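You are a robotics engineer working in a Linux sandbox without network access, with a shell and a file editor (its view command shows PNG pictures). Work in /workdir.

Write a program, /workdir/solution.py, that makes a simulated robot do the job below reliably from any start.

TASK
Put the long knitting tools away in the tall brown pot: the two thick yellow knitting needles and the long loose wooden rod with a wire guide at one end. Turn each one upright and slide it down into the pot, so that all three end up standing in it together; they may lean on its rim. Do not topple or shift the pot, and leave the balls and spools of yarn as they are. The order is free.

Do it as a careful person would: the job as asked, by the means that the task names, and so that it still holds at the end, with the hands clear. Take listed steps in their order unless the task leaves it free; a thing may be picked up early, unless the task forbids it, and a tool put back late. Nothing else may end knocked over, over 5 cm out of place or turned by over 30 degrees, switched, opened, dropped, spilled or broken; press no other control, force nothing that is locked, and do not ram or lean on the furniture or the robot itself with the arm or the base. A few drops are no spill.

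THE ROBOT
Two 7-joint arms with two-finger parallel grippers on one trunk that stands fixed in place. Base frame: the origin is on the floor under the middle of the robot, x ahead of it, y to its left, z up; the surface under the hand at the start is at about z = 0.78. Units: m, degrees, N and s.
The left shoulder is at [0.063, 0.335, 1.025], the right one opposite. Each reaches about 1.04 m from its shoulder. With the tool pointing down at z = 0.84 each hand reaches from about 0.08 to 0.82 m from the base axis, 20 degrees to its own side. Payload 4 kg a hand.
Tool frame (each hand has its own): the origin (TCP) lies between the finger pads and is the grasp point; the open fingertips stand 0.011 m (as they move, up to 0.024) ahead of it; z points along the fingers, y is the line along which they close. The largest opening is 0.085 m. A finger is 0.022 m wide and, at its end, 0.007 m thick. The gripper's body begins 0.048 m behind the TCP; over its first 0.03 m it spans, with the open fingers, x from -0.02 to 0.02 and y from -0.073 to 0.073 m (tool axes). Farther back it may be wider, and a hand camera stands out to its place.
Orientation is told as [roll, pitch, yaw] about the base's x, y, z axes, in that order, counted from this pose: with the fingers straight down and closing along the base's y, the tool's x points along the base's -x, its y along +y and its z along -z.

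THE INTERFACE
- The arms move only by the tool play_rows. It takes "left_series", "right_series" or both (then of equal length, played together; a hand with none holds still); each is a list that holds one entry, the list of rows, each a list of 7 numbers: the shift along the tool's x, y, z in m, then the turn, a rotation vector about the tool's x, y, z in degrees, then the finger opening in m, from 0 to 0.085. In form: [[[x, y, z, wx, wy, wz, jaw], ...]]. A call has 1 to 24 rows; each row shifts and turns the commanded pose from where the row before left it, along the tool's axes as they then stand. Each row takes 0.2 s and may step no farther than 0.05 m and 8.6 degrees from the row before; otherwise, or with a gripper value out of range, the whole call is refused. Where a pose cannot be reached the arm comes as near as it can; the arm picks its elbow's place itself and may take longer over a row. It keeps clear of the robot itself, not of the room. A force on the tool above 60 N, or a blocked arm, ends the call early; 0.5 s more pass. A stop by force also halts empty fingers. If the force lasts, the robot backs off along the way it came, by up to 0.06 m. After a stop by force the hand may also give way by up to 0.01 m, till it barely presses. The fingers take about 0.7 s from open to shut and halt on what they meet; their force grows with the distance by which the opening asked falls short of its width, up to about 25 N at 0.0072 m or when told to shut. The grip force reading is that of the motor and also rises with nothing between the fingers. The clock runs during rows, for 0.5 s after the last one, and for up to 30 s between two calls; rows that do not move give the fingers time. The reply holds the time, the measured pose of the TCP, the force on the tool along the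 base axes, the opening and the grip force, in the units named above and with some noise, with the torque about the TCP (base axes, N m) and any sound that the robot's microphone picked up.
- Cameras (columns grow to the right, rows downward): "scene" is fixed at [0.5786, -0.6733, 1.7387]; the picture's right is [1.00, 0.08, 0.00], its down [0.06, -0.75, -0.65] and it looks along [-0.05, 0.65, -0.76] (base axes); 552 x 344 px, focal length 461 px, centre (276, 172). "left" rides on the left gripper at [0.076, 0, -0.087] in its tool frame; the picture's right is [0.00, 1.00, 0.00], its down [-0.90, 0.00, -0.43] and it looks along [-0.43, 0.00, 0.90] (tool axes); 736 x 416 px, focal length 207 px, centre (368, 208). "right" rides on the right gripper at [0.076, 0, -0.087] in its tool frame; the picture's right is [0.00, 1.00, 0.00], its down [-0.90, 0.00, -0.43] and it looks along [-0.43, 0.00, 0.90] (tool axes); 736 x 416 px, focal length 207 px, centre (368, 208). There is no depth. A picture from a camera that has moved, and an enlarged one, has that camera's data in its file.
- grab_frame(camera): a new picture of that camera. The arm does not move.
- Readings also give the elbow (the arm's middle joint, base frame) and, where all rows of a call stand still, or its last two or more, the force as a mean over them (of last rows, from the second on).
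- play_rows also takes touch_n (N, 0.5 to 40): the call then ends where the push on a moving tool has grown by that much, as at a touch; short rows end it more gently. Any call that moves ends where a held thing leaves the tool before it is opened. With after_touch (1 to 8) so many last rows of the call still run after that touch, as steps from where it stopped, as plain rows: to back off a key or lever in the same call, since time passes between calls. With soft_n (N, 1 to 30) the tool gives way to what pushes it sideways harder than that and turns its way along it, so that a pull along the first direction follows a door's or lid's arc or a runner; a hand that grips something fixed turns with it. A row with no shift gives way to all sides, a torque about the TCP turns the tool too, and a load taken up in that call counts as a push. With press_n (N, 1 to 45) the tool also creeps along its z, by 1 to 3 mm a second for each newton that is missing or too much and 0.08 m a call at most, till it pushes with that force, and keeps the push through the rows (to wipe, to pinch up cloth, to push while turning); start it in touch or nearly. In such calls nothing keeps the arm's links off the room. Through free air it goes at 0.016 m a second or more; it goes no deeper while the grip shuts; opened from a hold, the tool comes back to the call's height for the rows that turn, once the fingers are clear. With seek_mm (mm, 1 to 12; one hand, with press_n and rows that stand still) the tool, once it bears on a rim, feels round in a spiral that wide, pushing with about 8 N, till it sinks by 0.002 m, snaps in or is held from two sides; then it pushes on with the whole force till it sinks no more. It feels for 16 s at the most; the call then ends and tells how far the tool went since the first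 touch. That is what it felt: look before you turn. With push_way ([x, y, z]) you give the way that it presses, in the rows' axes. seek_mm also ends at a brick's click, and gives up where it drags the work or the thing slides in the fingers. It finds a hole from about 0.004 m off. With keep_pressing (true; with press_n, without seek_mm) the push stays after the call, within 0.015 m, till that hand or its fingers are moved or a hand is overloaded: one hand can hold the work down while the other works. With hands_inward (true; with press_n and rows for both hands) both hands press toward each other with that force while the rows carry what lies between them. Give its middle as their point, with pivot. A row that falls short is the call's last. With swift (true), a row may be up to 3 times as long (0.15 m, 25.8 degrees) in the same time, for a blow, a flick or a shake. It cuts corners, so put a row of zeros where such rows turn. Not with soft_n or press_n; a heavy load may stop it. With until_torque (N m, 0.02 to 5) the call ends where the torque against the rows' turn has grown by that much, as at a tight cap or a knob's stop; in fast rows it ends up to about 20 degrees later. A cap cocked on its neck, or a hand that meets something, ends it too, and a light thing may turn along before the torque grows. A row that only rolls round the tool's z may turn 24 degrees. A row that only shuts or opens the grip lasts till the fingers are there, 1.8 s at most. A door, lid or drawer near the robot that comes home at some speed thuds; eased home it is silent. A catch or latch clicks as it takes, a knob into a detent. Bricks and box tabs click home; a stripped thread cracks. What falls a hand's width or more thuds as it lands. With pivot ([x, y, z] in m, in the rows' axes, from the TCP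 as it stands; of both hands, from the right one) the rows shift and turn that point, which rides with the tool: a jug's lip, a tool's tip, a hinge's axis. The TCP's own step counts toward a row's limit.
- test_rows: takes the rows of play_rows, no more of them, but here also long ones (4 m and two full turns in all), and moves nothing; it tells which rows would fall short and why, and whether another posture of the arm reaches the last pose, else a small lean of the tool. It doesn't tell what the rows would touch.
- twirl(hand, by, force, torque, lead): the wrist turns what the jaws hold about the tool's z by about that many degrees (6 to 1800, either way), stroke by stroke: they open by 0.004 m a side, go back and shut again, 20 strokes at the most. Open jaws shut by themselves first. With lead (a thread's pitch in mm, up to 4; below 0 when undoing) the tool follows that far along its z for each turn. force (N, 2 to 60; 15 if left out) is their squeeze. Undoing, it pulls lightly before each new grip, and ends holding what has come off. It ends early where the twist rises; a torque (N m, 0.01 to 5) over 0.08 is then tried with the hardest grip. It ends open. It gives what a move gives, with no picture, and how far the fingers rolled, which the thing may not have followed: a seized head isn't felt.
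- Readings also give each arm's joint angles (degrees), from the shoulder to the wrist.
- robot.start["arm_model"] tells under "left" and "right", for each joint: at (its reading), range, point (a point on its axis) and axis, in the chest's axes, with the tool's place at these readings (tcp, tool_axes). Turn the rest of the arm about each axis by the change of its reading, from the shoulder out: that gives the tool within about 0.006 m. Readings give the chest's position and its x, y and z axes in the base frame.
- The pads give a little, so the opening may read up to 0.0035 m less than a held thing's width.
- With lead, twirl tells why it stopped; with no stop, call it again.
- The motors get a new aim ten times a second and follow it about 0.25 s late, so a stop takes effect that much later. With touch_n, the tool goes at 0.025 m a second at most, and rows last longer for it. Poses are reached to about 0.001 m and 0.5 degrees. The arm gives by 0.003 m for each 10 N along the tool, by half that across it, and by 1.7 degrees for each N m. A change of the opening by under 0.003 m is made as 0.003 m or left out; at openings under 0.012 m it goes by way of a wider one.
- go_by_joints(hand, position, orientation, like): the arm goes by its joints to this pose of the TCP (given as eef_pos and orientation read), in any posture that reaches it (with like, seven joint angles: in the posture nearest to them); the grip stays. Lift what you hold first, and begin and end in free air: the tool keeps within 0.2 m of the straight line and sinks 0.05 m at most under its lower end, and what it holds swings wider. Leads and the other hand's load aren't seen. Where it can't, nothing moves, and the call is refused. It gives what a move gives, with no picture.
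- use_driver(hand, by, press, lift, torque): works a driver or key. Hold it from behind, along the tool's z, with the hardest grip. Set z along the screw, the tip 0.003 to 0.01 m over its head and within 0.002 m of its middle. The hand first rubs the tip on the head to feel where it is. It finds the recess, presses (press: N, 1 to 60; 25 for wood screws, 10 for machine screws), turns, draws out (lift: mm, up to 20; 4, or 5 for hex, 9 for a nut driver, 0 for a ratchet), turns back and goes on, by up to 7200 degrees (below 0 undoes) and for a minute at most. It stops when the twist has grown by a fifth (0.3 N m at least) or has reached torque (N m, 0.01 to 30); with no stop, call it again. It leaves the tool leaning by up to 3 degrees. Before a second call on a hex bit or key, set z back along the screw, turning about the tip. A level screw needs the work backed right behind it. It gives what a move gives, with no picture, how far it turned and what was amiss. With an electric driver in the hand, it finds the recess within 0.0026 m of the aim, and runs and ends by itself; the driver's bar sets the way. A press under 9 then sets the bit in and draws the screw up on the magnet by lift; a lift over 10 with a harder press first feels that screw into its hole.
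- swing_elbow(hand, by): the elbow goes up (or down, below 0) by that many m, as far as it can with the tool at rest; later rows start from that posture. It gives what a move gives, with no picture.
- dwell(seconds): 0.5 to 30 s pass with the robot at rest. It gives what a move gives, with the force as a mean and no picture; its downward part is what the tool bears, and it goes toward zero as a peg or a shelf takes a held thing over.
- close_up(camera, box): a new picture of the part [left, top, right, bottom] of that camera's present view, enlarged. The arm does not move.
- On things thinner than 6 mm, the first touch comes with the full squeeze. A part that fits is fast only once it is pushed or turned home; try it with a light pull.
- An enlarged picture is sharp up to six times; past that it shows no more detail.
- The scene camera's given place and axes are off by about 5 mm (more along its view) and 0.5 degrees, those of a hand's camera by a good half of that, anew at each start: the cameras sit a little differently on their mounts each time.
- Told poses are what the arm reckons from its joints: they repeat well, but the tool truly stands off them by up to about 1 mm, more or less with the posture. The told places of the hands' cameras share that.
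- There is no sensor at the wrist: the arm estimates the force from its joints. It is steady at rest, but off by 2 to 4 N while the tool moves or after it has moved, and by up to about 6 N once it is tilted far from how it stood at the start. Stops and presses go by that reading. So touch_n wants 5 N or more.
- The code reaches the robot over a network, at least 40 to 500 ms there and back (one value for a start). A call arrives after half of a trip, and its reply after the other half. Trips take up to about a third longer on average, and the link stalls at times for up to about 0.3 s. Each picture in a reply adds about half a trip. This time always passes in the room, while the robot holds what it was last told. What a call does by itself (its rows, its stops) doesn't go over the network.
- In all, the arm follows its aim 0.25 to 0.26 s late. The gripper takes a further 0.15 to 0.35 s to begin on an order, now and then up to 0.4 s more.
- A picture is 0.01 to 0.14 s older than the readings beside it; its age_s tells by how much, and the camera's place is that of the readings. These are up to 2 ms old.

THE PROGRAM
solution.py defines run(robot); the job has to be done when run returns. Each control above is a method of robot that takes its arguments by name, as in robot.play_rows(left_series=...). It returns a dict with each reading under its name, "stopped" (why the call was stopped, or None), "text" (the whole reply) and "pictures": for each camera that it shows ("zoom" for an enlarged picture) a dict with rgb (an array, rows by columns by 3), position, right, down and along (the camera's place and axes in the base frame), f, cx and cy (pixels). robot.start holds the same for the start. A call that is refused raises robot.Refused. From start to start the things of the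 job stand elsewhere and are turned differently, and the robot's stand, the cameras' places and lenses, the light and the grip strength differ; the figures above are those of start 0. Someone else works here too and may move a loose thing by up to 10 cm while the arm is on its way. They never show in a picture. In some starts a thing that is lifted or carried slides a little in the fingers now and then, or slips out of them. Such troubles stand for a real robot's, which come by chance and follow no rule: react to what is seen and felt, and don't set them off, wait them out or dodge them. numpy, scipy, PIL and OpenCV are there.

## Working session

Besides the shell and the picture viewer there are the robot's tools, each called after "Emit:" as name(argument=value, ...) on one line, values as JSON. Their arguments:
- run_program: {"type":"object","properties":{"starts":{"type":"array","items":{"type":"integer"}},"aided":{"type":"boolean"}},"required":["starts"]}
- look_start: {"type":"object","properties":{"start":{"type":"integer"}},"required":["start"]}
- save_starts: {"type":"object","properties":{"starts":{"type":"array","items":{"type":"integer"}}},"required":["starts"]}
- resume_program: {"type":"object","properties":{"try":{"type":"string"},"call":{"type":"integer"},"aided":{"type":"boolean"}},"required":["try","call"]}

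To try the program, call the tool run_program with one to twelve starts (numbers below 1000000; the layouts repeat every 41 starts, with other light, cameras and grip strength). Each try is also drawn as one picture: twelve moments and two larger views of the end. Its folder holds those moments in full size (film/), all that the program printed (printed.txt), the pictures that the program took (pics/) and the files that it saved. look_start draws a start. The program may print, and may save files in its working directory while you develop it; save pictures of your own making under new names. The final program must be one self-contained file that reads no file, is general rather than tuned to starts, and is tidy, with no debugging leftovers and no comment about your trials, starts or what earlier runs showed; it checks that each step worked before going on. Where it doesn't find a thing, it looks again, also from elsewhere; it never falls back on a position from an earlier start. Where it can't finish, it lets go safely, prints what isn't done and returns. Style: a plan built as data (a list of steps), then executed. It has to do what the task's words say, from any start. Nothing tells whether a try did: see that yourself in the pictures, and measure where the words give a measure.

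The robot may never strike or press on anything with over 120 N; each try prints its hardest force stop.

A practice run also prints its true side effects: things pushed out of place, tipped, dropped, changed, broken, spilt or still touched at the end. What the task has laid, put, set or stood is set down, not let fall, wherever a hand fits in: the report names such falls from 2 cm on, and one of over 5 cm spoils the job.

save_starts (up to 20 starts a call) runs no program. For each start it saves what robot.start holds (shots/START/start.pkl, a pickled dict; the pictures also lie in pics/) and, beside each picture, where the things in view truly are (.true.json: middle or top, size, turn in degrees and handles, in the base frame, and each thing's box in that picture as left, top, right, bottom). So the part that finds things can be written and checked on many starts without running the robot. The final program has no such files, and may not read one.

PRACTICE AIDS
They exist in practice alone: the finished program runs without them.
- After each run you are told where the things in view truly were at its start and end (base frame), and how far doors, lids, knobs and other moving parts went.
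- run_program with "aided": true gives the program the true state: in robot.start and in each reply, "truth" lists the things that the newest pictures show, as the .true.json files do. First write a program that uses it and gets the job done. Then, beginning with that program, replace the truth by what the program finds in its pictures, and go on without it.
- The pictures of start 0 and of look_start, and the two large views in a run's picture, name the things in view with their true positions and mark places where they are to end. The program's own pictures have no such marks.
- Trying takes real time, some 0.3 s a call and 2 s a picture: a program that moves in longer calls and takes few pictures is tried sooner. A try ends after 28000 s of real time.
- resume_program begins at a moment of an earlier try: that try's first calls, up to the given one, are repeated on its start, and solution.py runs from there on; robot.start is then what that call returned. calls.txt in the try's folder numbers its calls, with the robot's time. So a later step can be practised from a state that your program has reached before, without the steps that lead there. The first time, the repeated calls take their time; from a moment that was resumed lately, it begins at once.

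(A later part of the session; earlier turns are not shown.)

View /workdir/v/a.png

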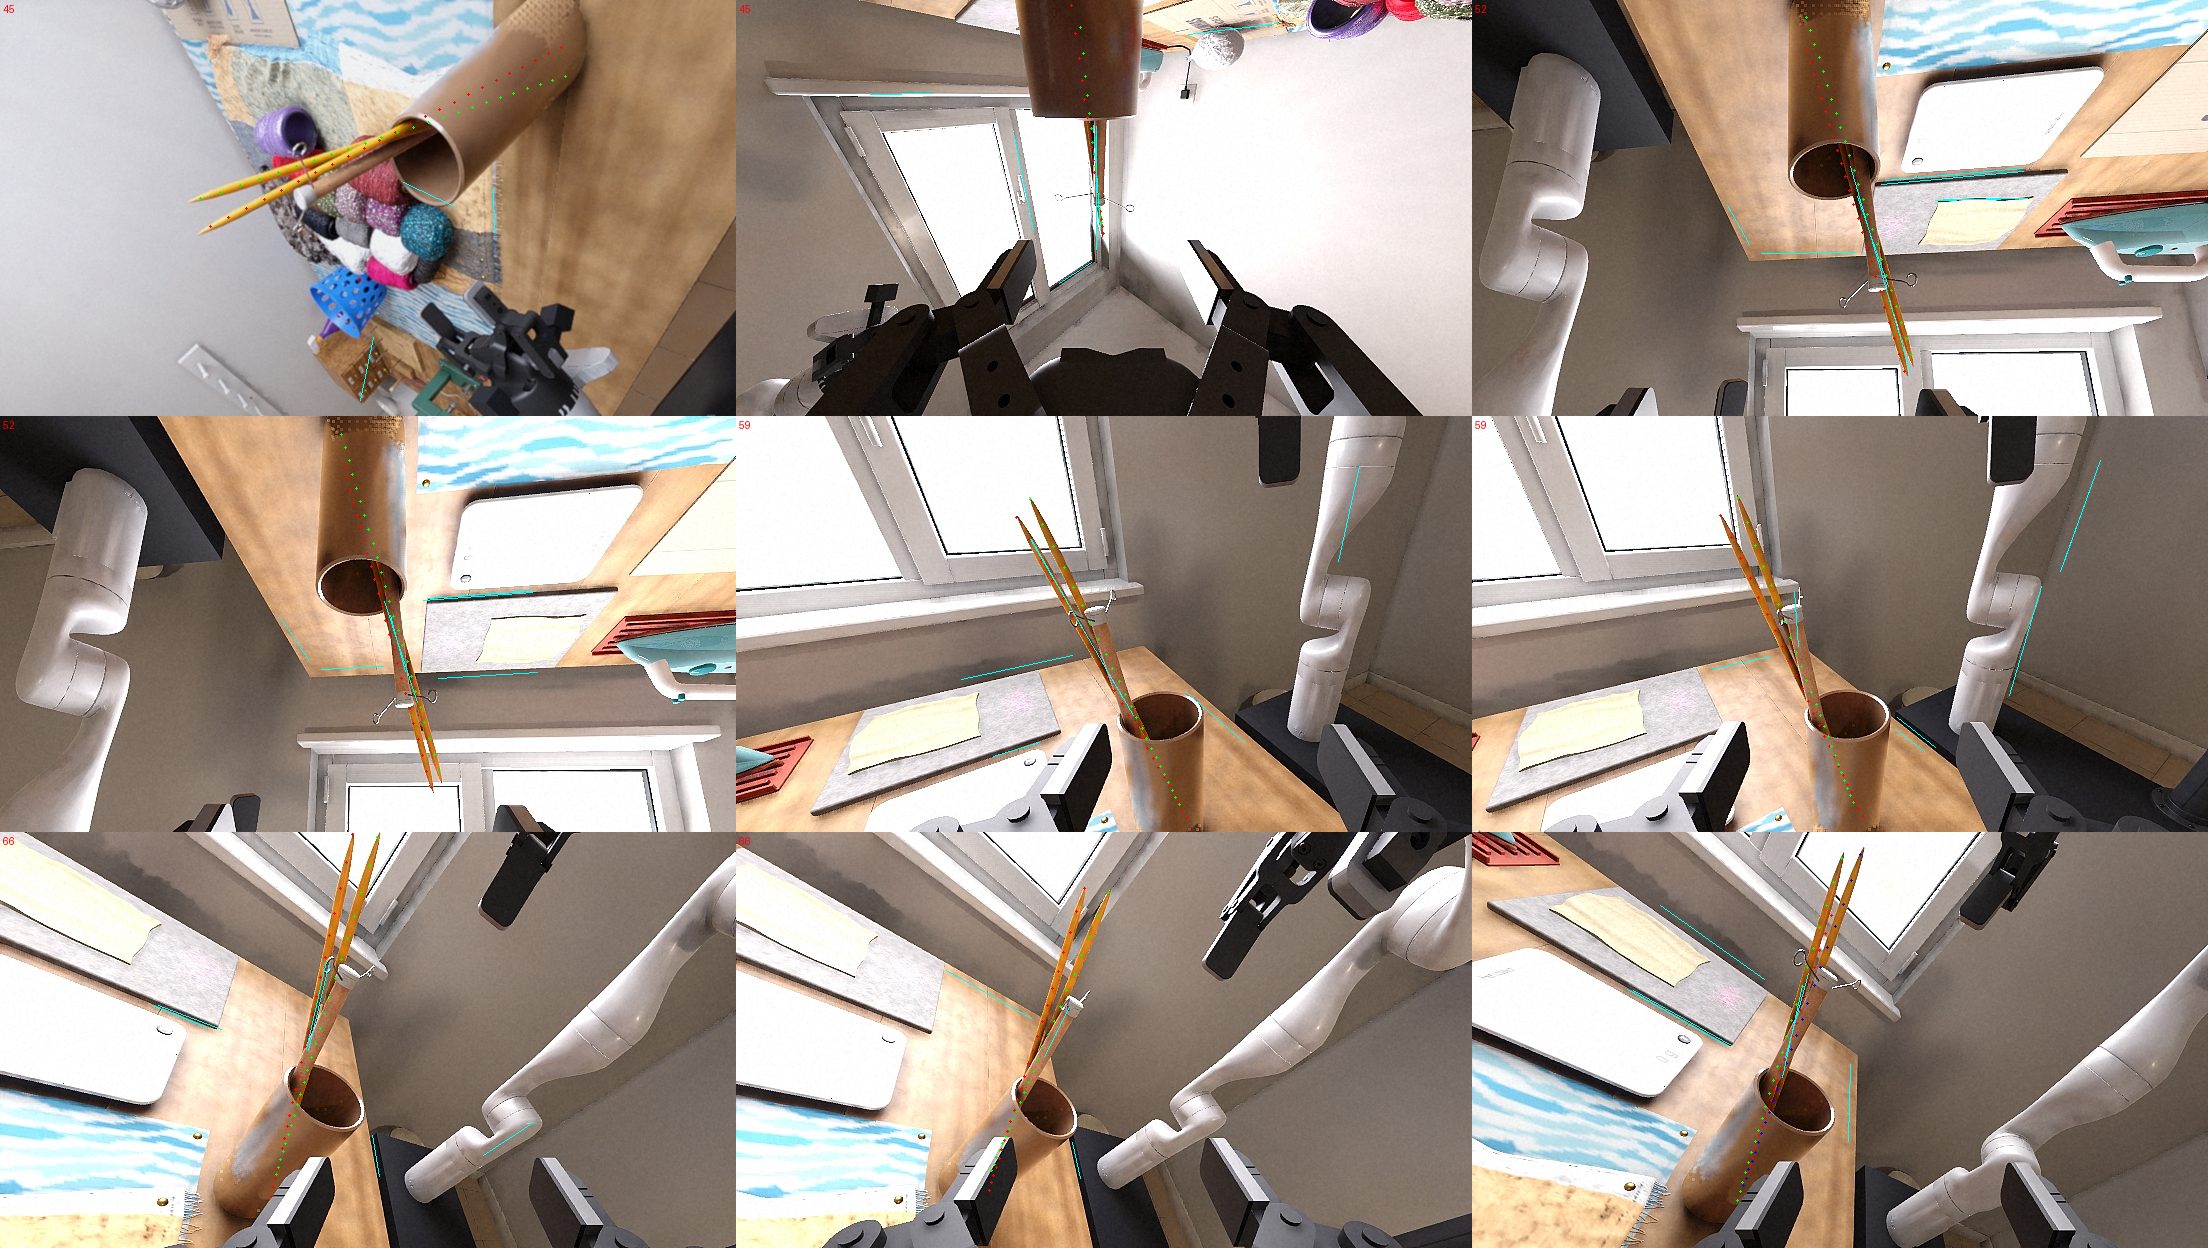

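```bash
cd /workdir; ls; cat mk.sh; wc -l src/*; cat src/a_head.py src/b_geom.py src/c_arm.py
```

```text
__pycache__
ed.py
ev.py
kin0.py
lg.sh
lib0.py
mk.sh
mm.py
mont.py
off.py
p1.py
pics
runs
shots
solution.py
src
src_bak1
src_bak2
start0
sv.py
t1.py
t10.py
t11.py
t12.py
t13.py
t14.py
t15.py
t16.py
t17.py
t18.py
t19.py
t2.py
t20.py
t21.py
t22.py
t23.py
t24.py
t25.py
t26.py
t27.py
t28.py
t29.py
t3.py
t30.py
t31.py
t32.py
t33.py
t34.py
t35.py
t4.py
t5.py
t6.py
t7.py
t8.py
t9.py
tl.py
v
#!/bin/bash
# usage: mk.sh [patch.py] -> development build
cd /workdir; cat src/[a-h]_*.py src/z_dev.py $1 > solution.py; python3 -c "import ast;ast.parse(open('/workdir/solution.py').read())" && wc -l solution.py
   85 src/a_head.py
  131 src/b_geom.py
  164 src/c_arm.py
  149 src/d_view.py
  377 src/e_find.py
  183 src/f_body.py
  167 src/g_plan.py
  402 src/h_job.py
   20 src/z_collect.py
   32 src/z_dev.py
 1710 total
"""Stand the two knitting needles and the wooden rod in the tall pot.

One hand takes a tool near one end, turns it upright and lowers it to the floor of the pot, while the
other hand's camera measures the pot and how the tool sits in the fingers. All places come from the
hand cameras; every move is checked first against a sphere model of the arms.
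"""
import contextlib
import functools
import itertools
import warnings
from dataclasses import dataclass, replace

import cv2
import numpy as np
from scipy.optimize import least_squares
from scipy.spatial import cKDTree
from scipy.spatial.transform import Rotation

HANDS = ("left", "right")
UP = np.array([0.0, 0.0, 1.0])
TOOL_AT_REST = np.diag([-1.0, 1.0, -1.0])
CAMERA_PLACE = np.array([0.076, 0.0, -0.087])
CAMERA_PITCH = 25.6
PARKED = (-12, 0, 0, 75, 0, 70)  # joint angles that keep an arm at its own side
OPEN = 0.085
FINGERTIP = 0.024
STEREO = 0.05  # the step between pictures that are taken in a row
NEAR = 0.06  # how far before a grasp the hand takes its last look
TILTS = (0, 12, 25, 35, 45)  # of the hand towards the foot of the tool that it holds
HOVER = 0.055  # how far a carried tool's foot waits over the rim

TABLE = 0.78
CLUTTER = TABLE + 0.11
POT_OUTER, POT_INNER = 0.045, 0.041
POT_FLOOR, POT_RIM = TABLE + 0.005, TABLE + 0.2
POINT = 0.016  # a needle's point is too thin to show, and comes on top of its length


@dataclass(frozen=True)
class Look:
    """How a tool shows in pictures; colours are mixes of log red, green and blue."""
    tints: tuple  # mixes in which it stands out by about 1 from what is beside it
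    hues: tuple  # mixes, each followed by the least value that the tool's own colour has in it
    least: float  # the score from which it counts as seen


@dataclass(frozen=True)
class Kind:
    """A sort of long tool."""
    name: str
    count: int
    length: float
    radius: float
    knob: float  # its largest radius at the end that goes into the pot
    guide: float  # the reach of the wires at its other end
    opening: float  # of the fingers, before and after the grip
    holds: tuple  # distances of possible grips from its top
    lying: Look
    upright: Look

    def look(self, direction):
        return self.upright if abs(direction[2]) > 0.7 else self.lying


NEEDLE = Kind(
    "knitting needle", count=2, length=0.385, radius=0.0035, knob=0.007, guide=0.0, opening=0.03,
    holds=(0.03, 0.05, 0.07, 0.09, 0.11, 0.135),
    lying=Look(tints=((0.5, 2.5, -3), (-5, 9, -2.5)), least=0.18,
               hues=((-1, 2, -1, 0.22), (1, -1, 0, 0.03), (1, 0, -1, 0.3))),
    upright=Look(tints=((0.5, 2.5, -3), (2, 0.5, -3)), least=0.3,
                 hues=((-1, 2, -1, 0.1), (1, -1, 0, 0.03), (1, 0, -1, 0.5))))
ROD = Kind(
    "wooden rod", count=1, length=0.32, radius=0.007, knob=0.007, guide=0.056, opening=0.04,
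    holds=(0.04, 0.05, 0.06),
    lying=Look(tints=((0.5, -10.5, 11.5), (1, 1, 1), (3.5, 0.5, -2.5)), least=0.3,
               hues=((-1, 2, -1, -0.1), (1, -2, 1, -0.15), (1, 0, -1, 0.05), (-1, 0, 1, -1), (0.5, 0, 0, 2.1))),
    upright=Look(tints=((0.5, -10.5, 11.5), (1, 1, 1), (4, 0, -4), (3, -5, 0)), least=0.35,
                 hues=((-1, 2, -1, -0.18), (1, -2, 1, -0.12), (1, 0, -1, 0.2), (-1, 0, 1, -1.1), (0.5, 0, 0, 2))))
KINDS = (NEEDLE, ROD)  # in the order of the work: the rod's wires would be in the needles' way


class Setback(Exception):
    """A step did not work out."""


# ---------------------------------------------------------------- geometry

def norm(v):
    return np.linalg.norm(v, axis=-1)


def unit(v):
    v = np.asarray(v, float)
    return v / (norm(v)[..., None] + 1e-12)


def lack(value, wanted):
    return np.clip(wanted - value, 0, None)


def level(v):
    return np.asarray(v) * (1.0, 1.0, 0.0)


def heading(degrees):
    angle = np.radians(degrees)
    return np.stack([np.cos(angle), np.sin(angle), np.zeros_like(angle)], -1)


def turn(axis, degrees):
    return Rotation.from_rotvec(unit(axis) * np.radians(degrees)).as_matrix()


def frame(z, x_hint):
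    """Axes (as columns) with the given z and with x as near to the hint as can be."""
    y, z = np.broadcast_arrays(unit(np.cross(z, x_hint)), unit(z))
    return np.stack([np.cross(y, z), y, z], -1)


def between(a, b, spacing):
    return np.linspace(a, b, int(norm(np.subtract(b, a)) / spacing) + 2)


def sheet(centre, u, v, half_u, half_v, step):
    """A grid of points on a plane."""
    a, b = np.meshgrid(np.arange(-half_u, half_u, step), np.arange(-half_v, half_v, step))
    return np.asarray(centre) + a[..., None] * u + b[..., None] * v


def poses_between(start, end, step=0.045, degrees=8.0):
    """Evenly spaced poses on the straight way from one pose to another, without the first."""
    (p0, r0), (p1, r1) = start, end
    swing = Rotation.from_matrix(r0.T @ r1).as_rotvec()
    count = int(max(norm(p1 - p0) / step, np.degrees(norm(swing)) / degrees)) + 1
    return [(p0 + s * (p1 - p0), r0 @ Rotation.from_rotvec(s * swing).as_matrix())
            for s in np.arange(1, count + 1) / count]


@dataclass(eq=False)
class Stick:
    """A long tool as a line from the end that goes into the pot to the other."""
    kind: Kind
    foot: np.ndarray
    top: np.ndarray

    @property
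    def axis(self):
        return unit(self.top - self.foot)

    @property
    def middle(self):
        return (self.top + self.foot) / 2

    @property
    def least(self):
        return self.kind.look(self.axis).least

    def reversed(self):
        return Stick(self.kind, self.top, self.foot)

    def moved(self, shift, axes=np.eye(3)):
        return Stick(self.kind, axes @ self.foot + shift, axes @ self.top + shift)

    def towards(self, direction):
        return self if self.axis @ direction > 0 else self.reversed()

    def slid(self, place, along):
        """The whole tool on the same line, with the point nearest to a place that far from its foot."""
        foot = self.foot + ((place - self.foot) @ self.axis - along) * self.axis
        return Stick(self.kind, foot, foot + self.kind.length * self.axis)

    def seen_from(self, position, axes):
        return self.moved(-axes.T @ position, axes.T)

    def pinched(self, position, axes):
        """The tool in the plane between a hand's flat finger pads, where a grip keeps it."""
        local = self.seen_from(position, axes)
        return Stick(self.kind, local.foot * (1, 0, 1), local.top * (1, 0, 1)).moved(position, axes)

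    def at_height(self, z):
        return self.foot + self.axis * (z - self.foot[2]) / self.axis[2]

    def distance(self, points):
        along = np.clip((points - self.foot) @ self.axis, 0, norm(self.top - self.foot))
        return norm(points - self.foot - along[..., None] * self.axis)

    def offset(self, other):
        """How far the other's ends lie from this one's."""
        return min(norm(self.foot - o.foot) + norm(self.top - o.top) for o in (other, other.reversed())) / 2

    def runs_along(self, other):
        """Whether the other is this very tool, or a mere part of its picture."""
        gaps = self.distance(np.linspace(other.foot, other.top, 11))
        return np.mean(gaps < (0.01 if other.kind == self.kind else 0.035)) > 0.7

    def lies_under(self, other):
        mine, theirs = between(self.foot, self.top, 0.003), between(other.foot, other.top, 0.003)
        gaps = norm(level(mine[:, None] - theirs))
        here, there = np.unravel_index(gaps.argmin(), gaps.shape)
        return gaps[here, there] < 0.012 and theirs[there, 2] > mine[here, 2]

    def spheres(self, spacing=0.008):
        """Rows of x, y, z, radius; the wire guide counts as a disc, since its roll is not known."""
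        rows = [(*p, self.kind.radius) for p in between(self.foot, self.top + POINT * self.axis, spacing)]
        rows.append((*(self.foot + self.kind.knob * self.axis), self.kind.knob))
        if self.kind.guide:
            across = frame(self.axis, (0.31, 0.59, 0.74))
            for share, spoke in itertools.product((0.5, 1.0), heading(np.arange(0, 360, 30))):
                rows.append((*(self.top + share * self.kind.guide * across @ spoke), 0.01))
        return np.array(rows)


def of_kind(kind, sticks):
    return [stick for stick in sticks if stick.kind is kind]


# ---------------------------------------------------------------- the arms

def hand_spheres(jaw):
    """The hand at a finger opening, as rows of x, y, z, radius in the tool frame."""
    tip = FINGERTIP - 0.057 + np.sqrt(0.057 ** 2 - (jaw / 2 - 0.006) ** 2)
    rows = [(0, 0, z, 0.04) for z in (-0.125, -0.16, -0.195, -0.23)]
    rows += [(0, 0, -0.27, 0.048), (0.084, 0, -0.104, 0.02), (0.055, 0, -0.118, 0.012),
             (-0.044, 0, -0.104, 0.024), (0, 0, -0.07, 0.022)]
    for side in (-1, 1):
        rows += [(0.06, side * 0.026, -0.158, 0.027), (0, side * 0.022, -0.088, 0.023)]
        rows += [(x, side * (jaw / 2 + 0.005), tip - back, 0.005)
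                 for x in (-0.007, 0.007) for back in (0.004, 0.014, 0.026)]
        knuckle = np.array([0, side * (0.055 + 0.12 * jaw), -0.066 - 0.27 * jaw])
        joint = np.array([0, side * (0.021 + 0.55 * jaw), tip - 0.05])
        rows += [(*p, 0.013) for p in np.linspace(knuckle, joint, 4)]
        rows.append((0, side * (jaw / 2 + 0.009), tip - 0.04, 0.012))
        rows += [(x, *p, 0.009) for x in (-0.008, 0.008)
                 for p in np.linspace((side * 0.014, -0.075), (side * (jaw / 2 + 0.006), tip - 0.045), 4)]
    return np.array(rows)


def carried(spheres, positions, axes):
    """Spheres given in the tool frame, placed at one tool pose or at many."""
    centres = np.asarray(positions)[..., None, :] + spheres[:, :3] @ np.swapaxes(axes, -1, -2)
    return np.concatenate([centres, np.broadcast_to(spheres[:, 3:], (*centres.shape[:-1], 1))], -1)


class Arm:
    """Kinematics of one arm, for many postures (rows of joint angles in degrees) at once."""
    UPPER, FORE = 7, 7

    def __init__(self, start, hand):
        model = start["arm_model"][hand]
        chest, chest_axes = np.array(start["chest position"]), np.array(start["chest axes"])
        self.zero = np.array(model["at"])
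        self.low, self.high = np.array(model["range"]).T
        self.points = np.array(model["point"]) @ chest_axes + chest
        self.axes = unit(np.array(model["axis"]) @ chest_axes)
        self.tcp = np.array(model["tcp"]) @ chest_axes + chest
        self.tool = Rotation.from_matrix((np.array(model["tool_axes"]) @ chest_axes).T).as_matrix()
        self.shoulder, elbow, wrist = self.points[1::2]
        self.span, self.hand_length = norm(elbow - self.shoulder) + norm(wrist - elbow), norm(self.tcp - wrist)

    def may_reach(self, positions, axes):
        return norm(positions - self.hand_length * axes[..., 2] - self.shoulder) < self.span

    def forward(self, q):
        """Tool positions, tool axes, joint places and joint axes."""
        q = np.atleast_2d(q)
        rot, shift = np.tile(np.eye(3), (len(q), 1, 1)), np.zeros((len(q), 3))
        places, axes = [], []
        for point, axis, angle in zip(self.points, self.axes, np.radians(q - self.zero).T):
            places.append(rot @ point + shift)
            axes.append(rot @ axis)
            rot = rot @ Rotation.from_rotvec(angle[:, None] * axis).as_matrix()
            shift = places[-1] - rot @ point
        return rot @ self.tcp + shift, rot @ self.tool, np.stack(places, 1), np.stack(axes, 1)

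    def solve(self, positions, axes, q, rounds=40):
        """Least-motion postures from q to the tool poses, and whether they reach them."""
        q = np.array(np.atleast_2d(q), float)
        for _ in range(rounds):
            tcp, tool, places, joint_axes = self.forward(q)
            swing = Rotation.from_matrix(axes @ np.swapaxes(tool, 1, 2)).as_rotvec()
            error = np.concatenate([positions - tcp, 0.3 * swing], 1)
            rates = np.concatenate([np.cross(joint_axes, tcp[:, None] - places), 0.3 * joint_axes], 2)
            damped = np.swapaxes(rates, 1, 2) @ rates + 4e-4 * np.eye(6)
            step = np.degrees(rates @ np.linalg.solve(damped, error[..., None]))[..., 0]
            step *= np.minimum(1, 25 / (np.abs(step).max(1, keepdims=True) + 1e-9))
            q = np.clip(q + step, self.low + 4, self.high - 4)
        return q, norm(error) < 0.002

    def postures(self, positions, axes, now):
        """Several postures for each tool pose: the pose's index and the joint angles."""
        positions, axes = np.reshape(positions, (-1, 3)), np.reshape(axes, (-1, 3, 3))
        seeds = [now] + [(a, 25, b, 80, c, 60, d) for a, b, c in ((0, 0, 0), (50, 40, -50), (-40, -40, 50))
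                         for d in (-90, 90)]
        index = np.repeat(np.arange(len(positions)), len(seeds))
        q, reached = self.solve(positions[index], axes[index], np.tile(seeds, (len(positions), 1)))
        return index[reached], q[reached]

    def follow(self, q, poses):
        """The postures that rows through these tool poses lead to, and whether they go smoothly."""
        trail, smooth = [np.atleast_2d(q)], True
        for position, axes in poses:
            q, reached = self.solve(position, axes, trail[-1], rounds=6)
            smooth = smooth & reached & (np.abs(q - trail[-1]).max(1) < 25)
            trail.append(q)
        return np.stack(trail, 1), smooth

    def strain(self, q):
        """A cost that grows near joint limits, a straight wrist or elbow, and for a low elbow."""
        shape, q = q.shape[:-1], q.reshape(-1, 7)
        room = np.minimum(q - self.low, self.high - q)
        near = np.clip(1 - room / 25, 0, 1) ** 2
        straight = np.clip(1 - np.abs(q[:, [3, 5]]) / 35, 0, 1) ** 2
        places = self.forward(q)[2]
        reach = unit(places[:, 5] - places[:, 1])
        elbow = unit(np.cross(np.cross(reach, places[:, 3] - places[:, 1]), reach))
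        sideways = np.abs(np.sum(elbow * unit(np.cross(UP, reach)), 1))
        low = np.clip((self.shoulder[2] + 0.15 - places[:, 3, 2]) / 0.15, 0, None)
        return (near.sum(1) + straight.sum(1) + 0.5 * sideways ** 2 + low).reshape(shape)

    def spheres(self, q, tool_spheres):
        """Upper arm, forearm and whatever rides on the tool, for each posture."""
        tcp, tool, places, _ = self.forward(q)
        upper = np.linspace(places[:, 1], places[:, 3], self.UPPER, axis=1)
        fore = np.linspace(places[:, 3], places[:, 5], self.FORE, axis=1)
        links = np.concatenate([upper, fore], 1)
        links = np.concatenate([links, np.full((*links.shape[:2], 1), 0.058)], 2)
        return np.concatenate([links, carried(tool_spheres, tcp, tool)], 1)


class Obstacles:
    """Spheres to keep away from, above a floor; the clutter is taken to rise towards the bench's far corners."""

    def __init__(self, spheres, floor, far=0.08):
        self.floor, self.far = floor, far
        self.groups = [(cKDTree(spheres[spheres[:, 3] == r, :3]), r) for r in np.unique(spheres[:, 3])]

    def gaps(self, spheres):
        """The free distance around each sphere."""
        centres, radii = spheres[..., :3], spheres[..., 3]
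        corner = np.minimum(centres[..., 0] - 0.7, np.abs(centres[..., 1]) - 0.25)
        nearest = centres[..., 2] - self.floor - (self.floor >= CLUTTER) * np.clip(corner + 0.05, 0, 0.1)
        for tree, radius in self.groups:
            nearest = np.minimum(nearest, tree.query(centres, distance_upper_bound=self.far + radii.max(initial=0) + radius)[0] - radius)
        return np.minimum(nearest - radii, self.far)

    def arm_gap(self, arm, q, tool_spheres):
        """The least free distance for each posture, also from the arm's own links and the bench's sides."""
        body = arm.spheres(q.reshape(-1, 7), tool_spheres)
        own = np.concatenate([body[:, :arm.UPPER], body[:, :1] - (0, 0, 0.1, 0), body[:, :1] - (0, 0, 0.2, 0)], 1)
        tool = body[:, arm.UPPER + arm.FORE:]
        folded = norm(own[:, :, None, :3] - tool[:, None, :, :3]) - own[:, :, None, 3] - tool[:, None, :, 3]
        sides = 0.6 - np.abs(body[..., 1]) - body[..., 3] + np.clip(0.3 - body[..., 0], 0, None)
        return np.minimum.reduce([self.gaps(body).min(1), folded.min((1, 2)), sides.min(1)]).reshape(q.shape[:-1])


def joint_way(arm, start, goal, gap_of, margin=0.04):
    """Postures that lead from start to goal in straight pieces which keep the margin, or None."""
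    need = min(margin, *(gap_of(np.array([start, goal])) - 0.004))

    def clear(a, b):
        return gap_of(between(a, b, 4.0)).min() >= need

    if clear(start, goal):
        return [goal]
    dice = np.random.default_rng(0)
    vias = start + dice.uniform(0, 1, (900, 1)) * (goal - start) + dice.normal(0, 1, (900, 7)) * dice.uniform(5, 45, (900, 1))
    vias = np.clip(vias, arm.low + 10, arm.high - 10)
    vias = vias[gap_of(vias) >= need + 0.005]
    vias = vias[np.argsort(norm(vias - start) + norm(vias - goal))][:150]
    first, last = [], []
    for via in vias:
        from_start, to_goal = clear(start, via), clear(via, goal)
        if from_start and to_goal:
            return [via, goal]
        first += [via] * bool(from_start)
        last += [via] * bool(to_goal)
    pairs = sorted(itertools.product(first, last), key=lambda pair: norm(pair[0] - pair[1]))
    return next(([a, b, goal] for a, b in pairs[:60] if clear(a, b)), None)
```

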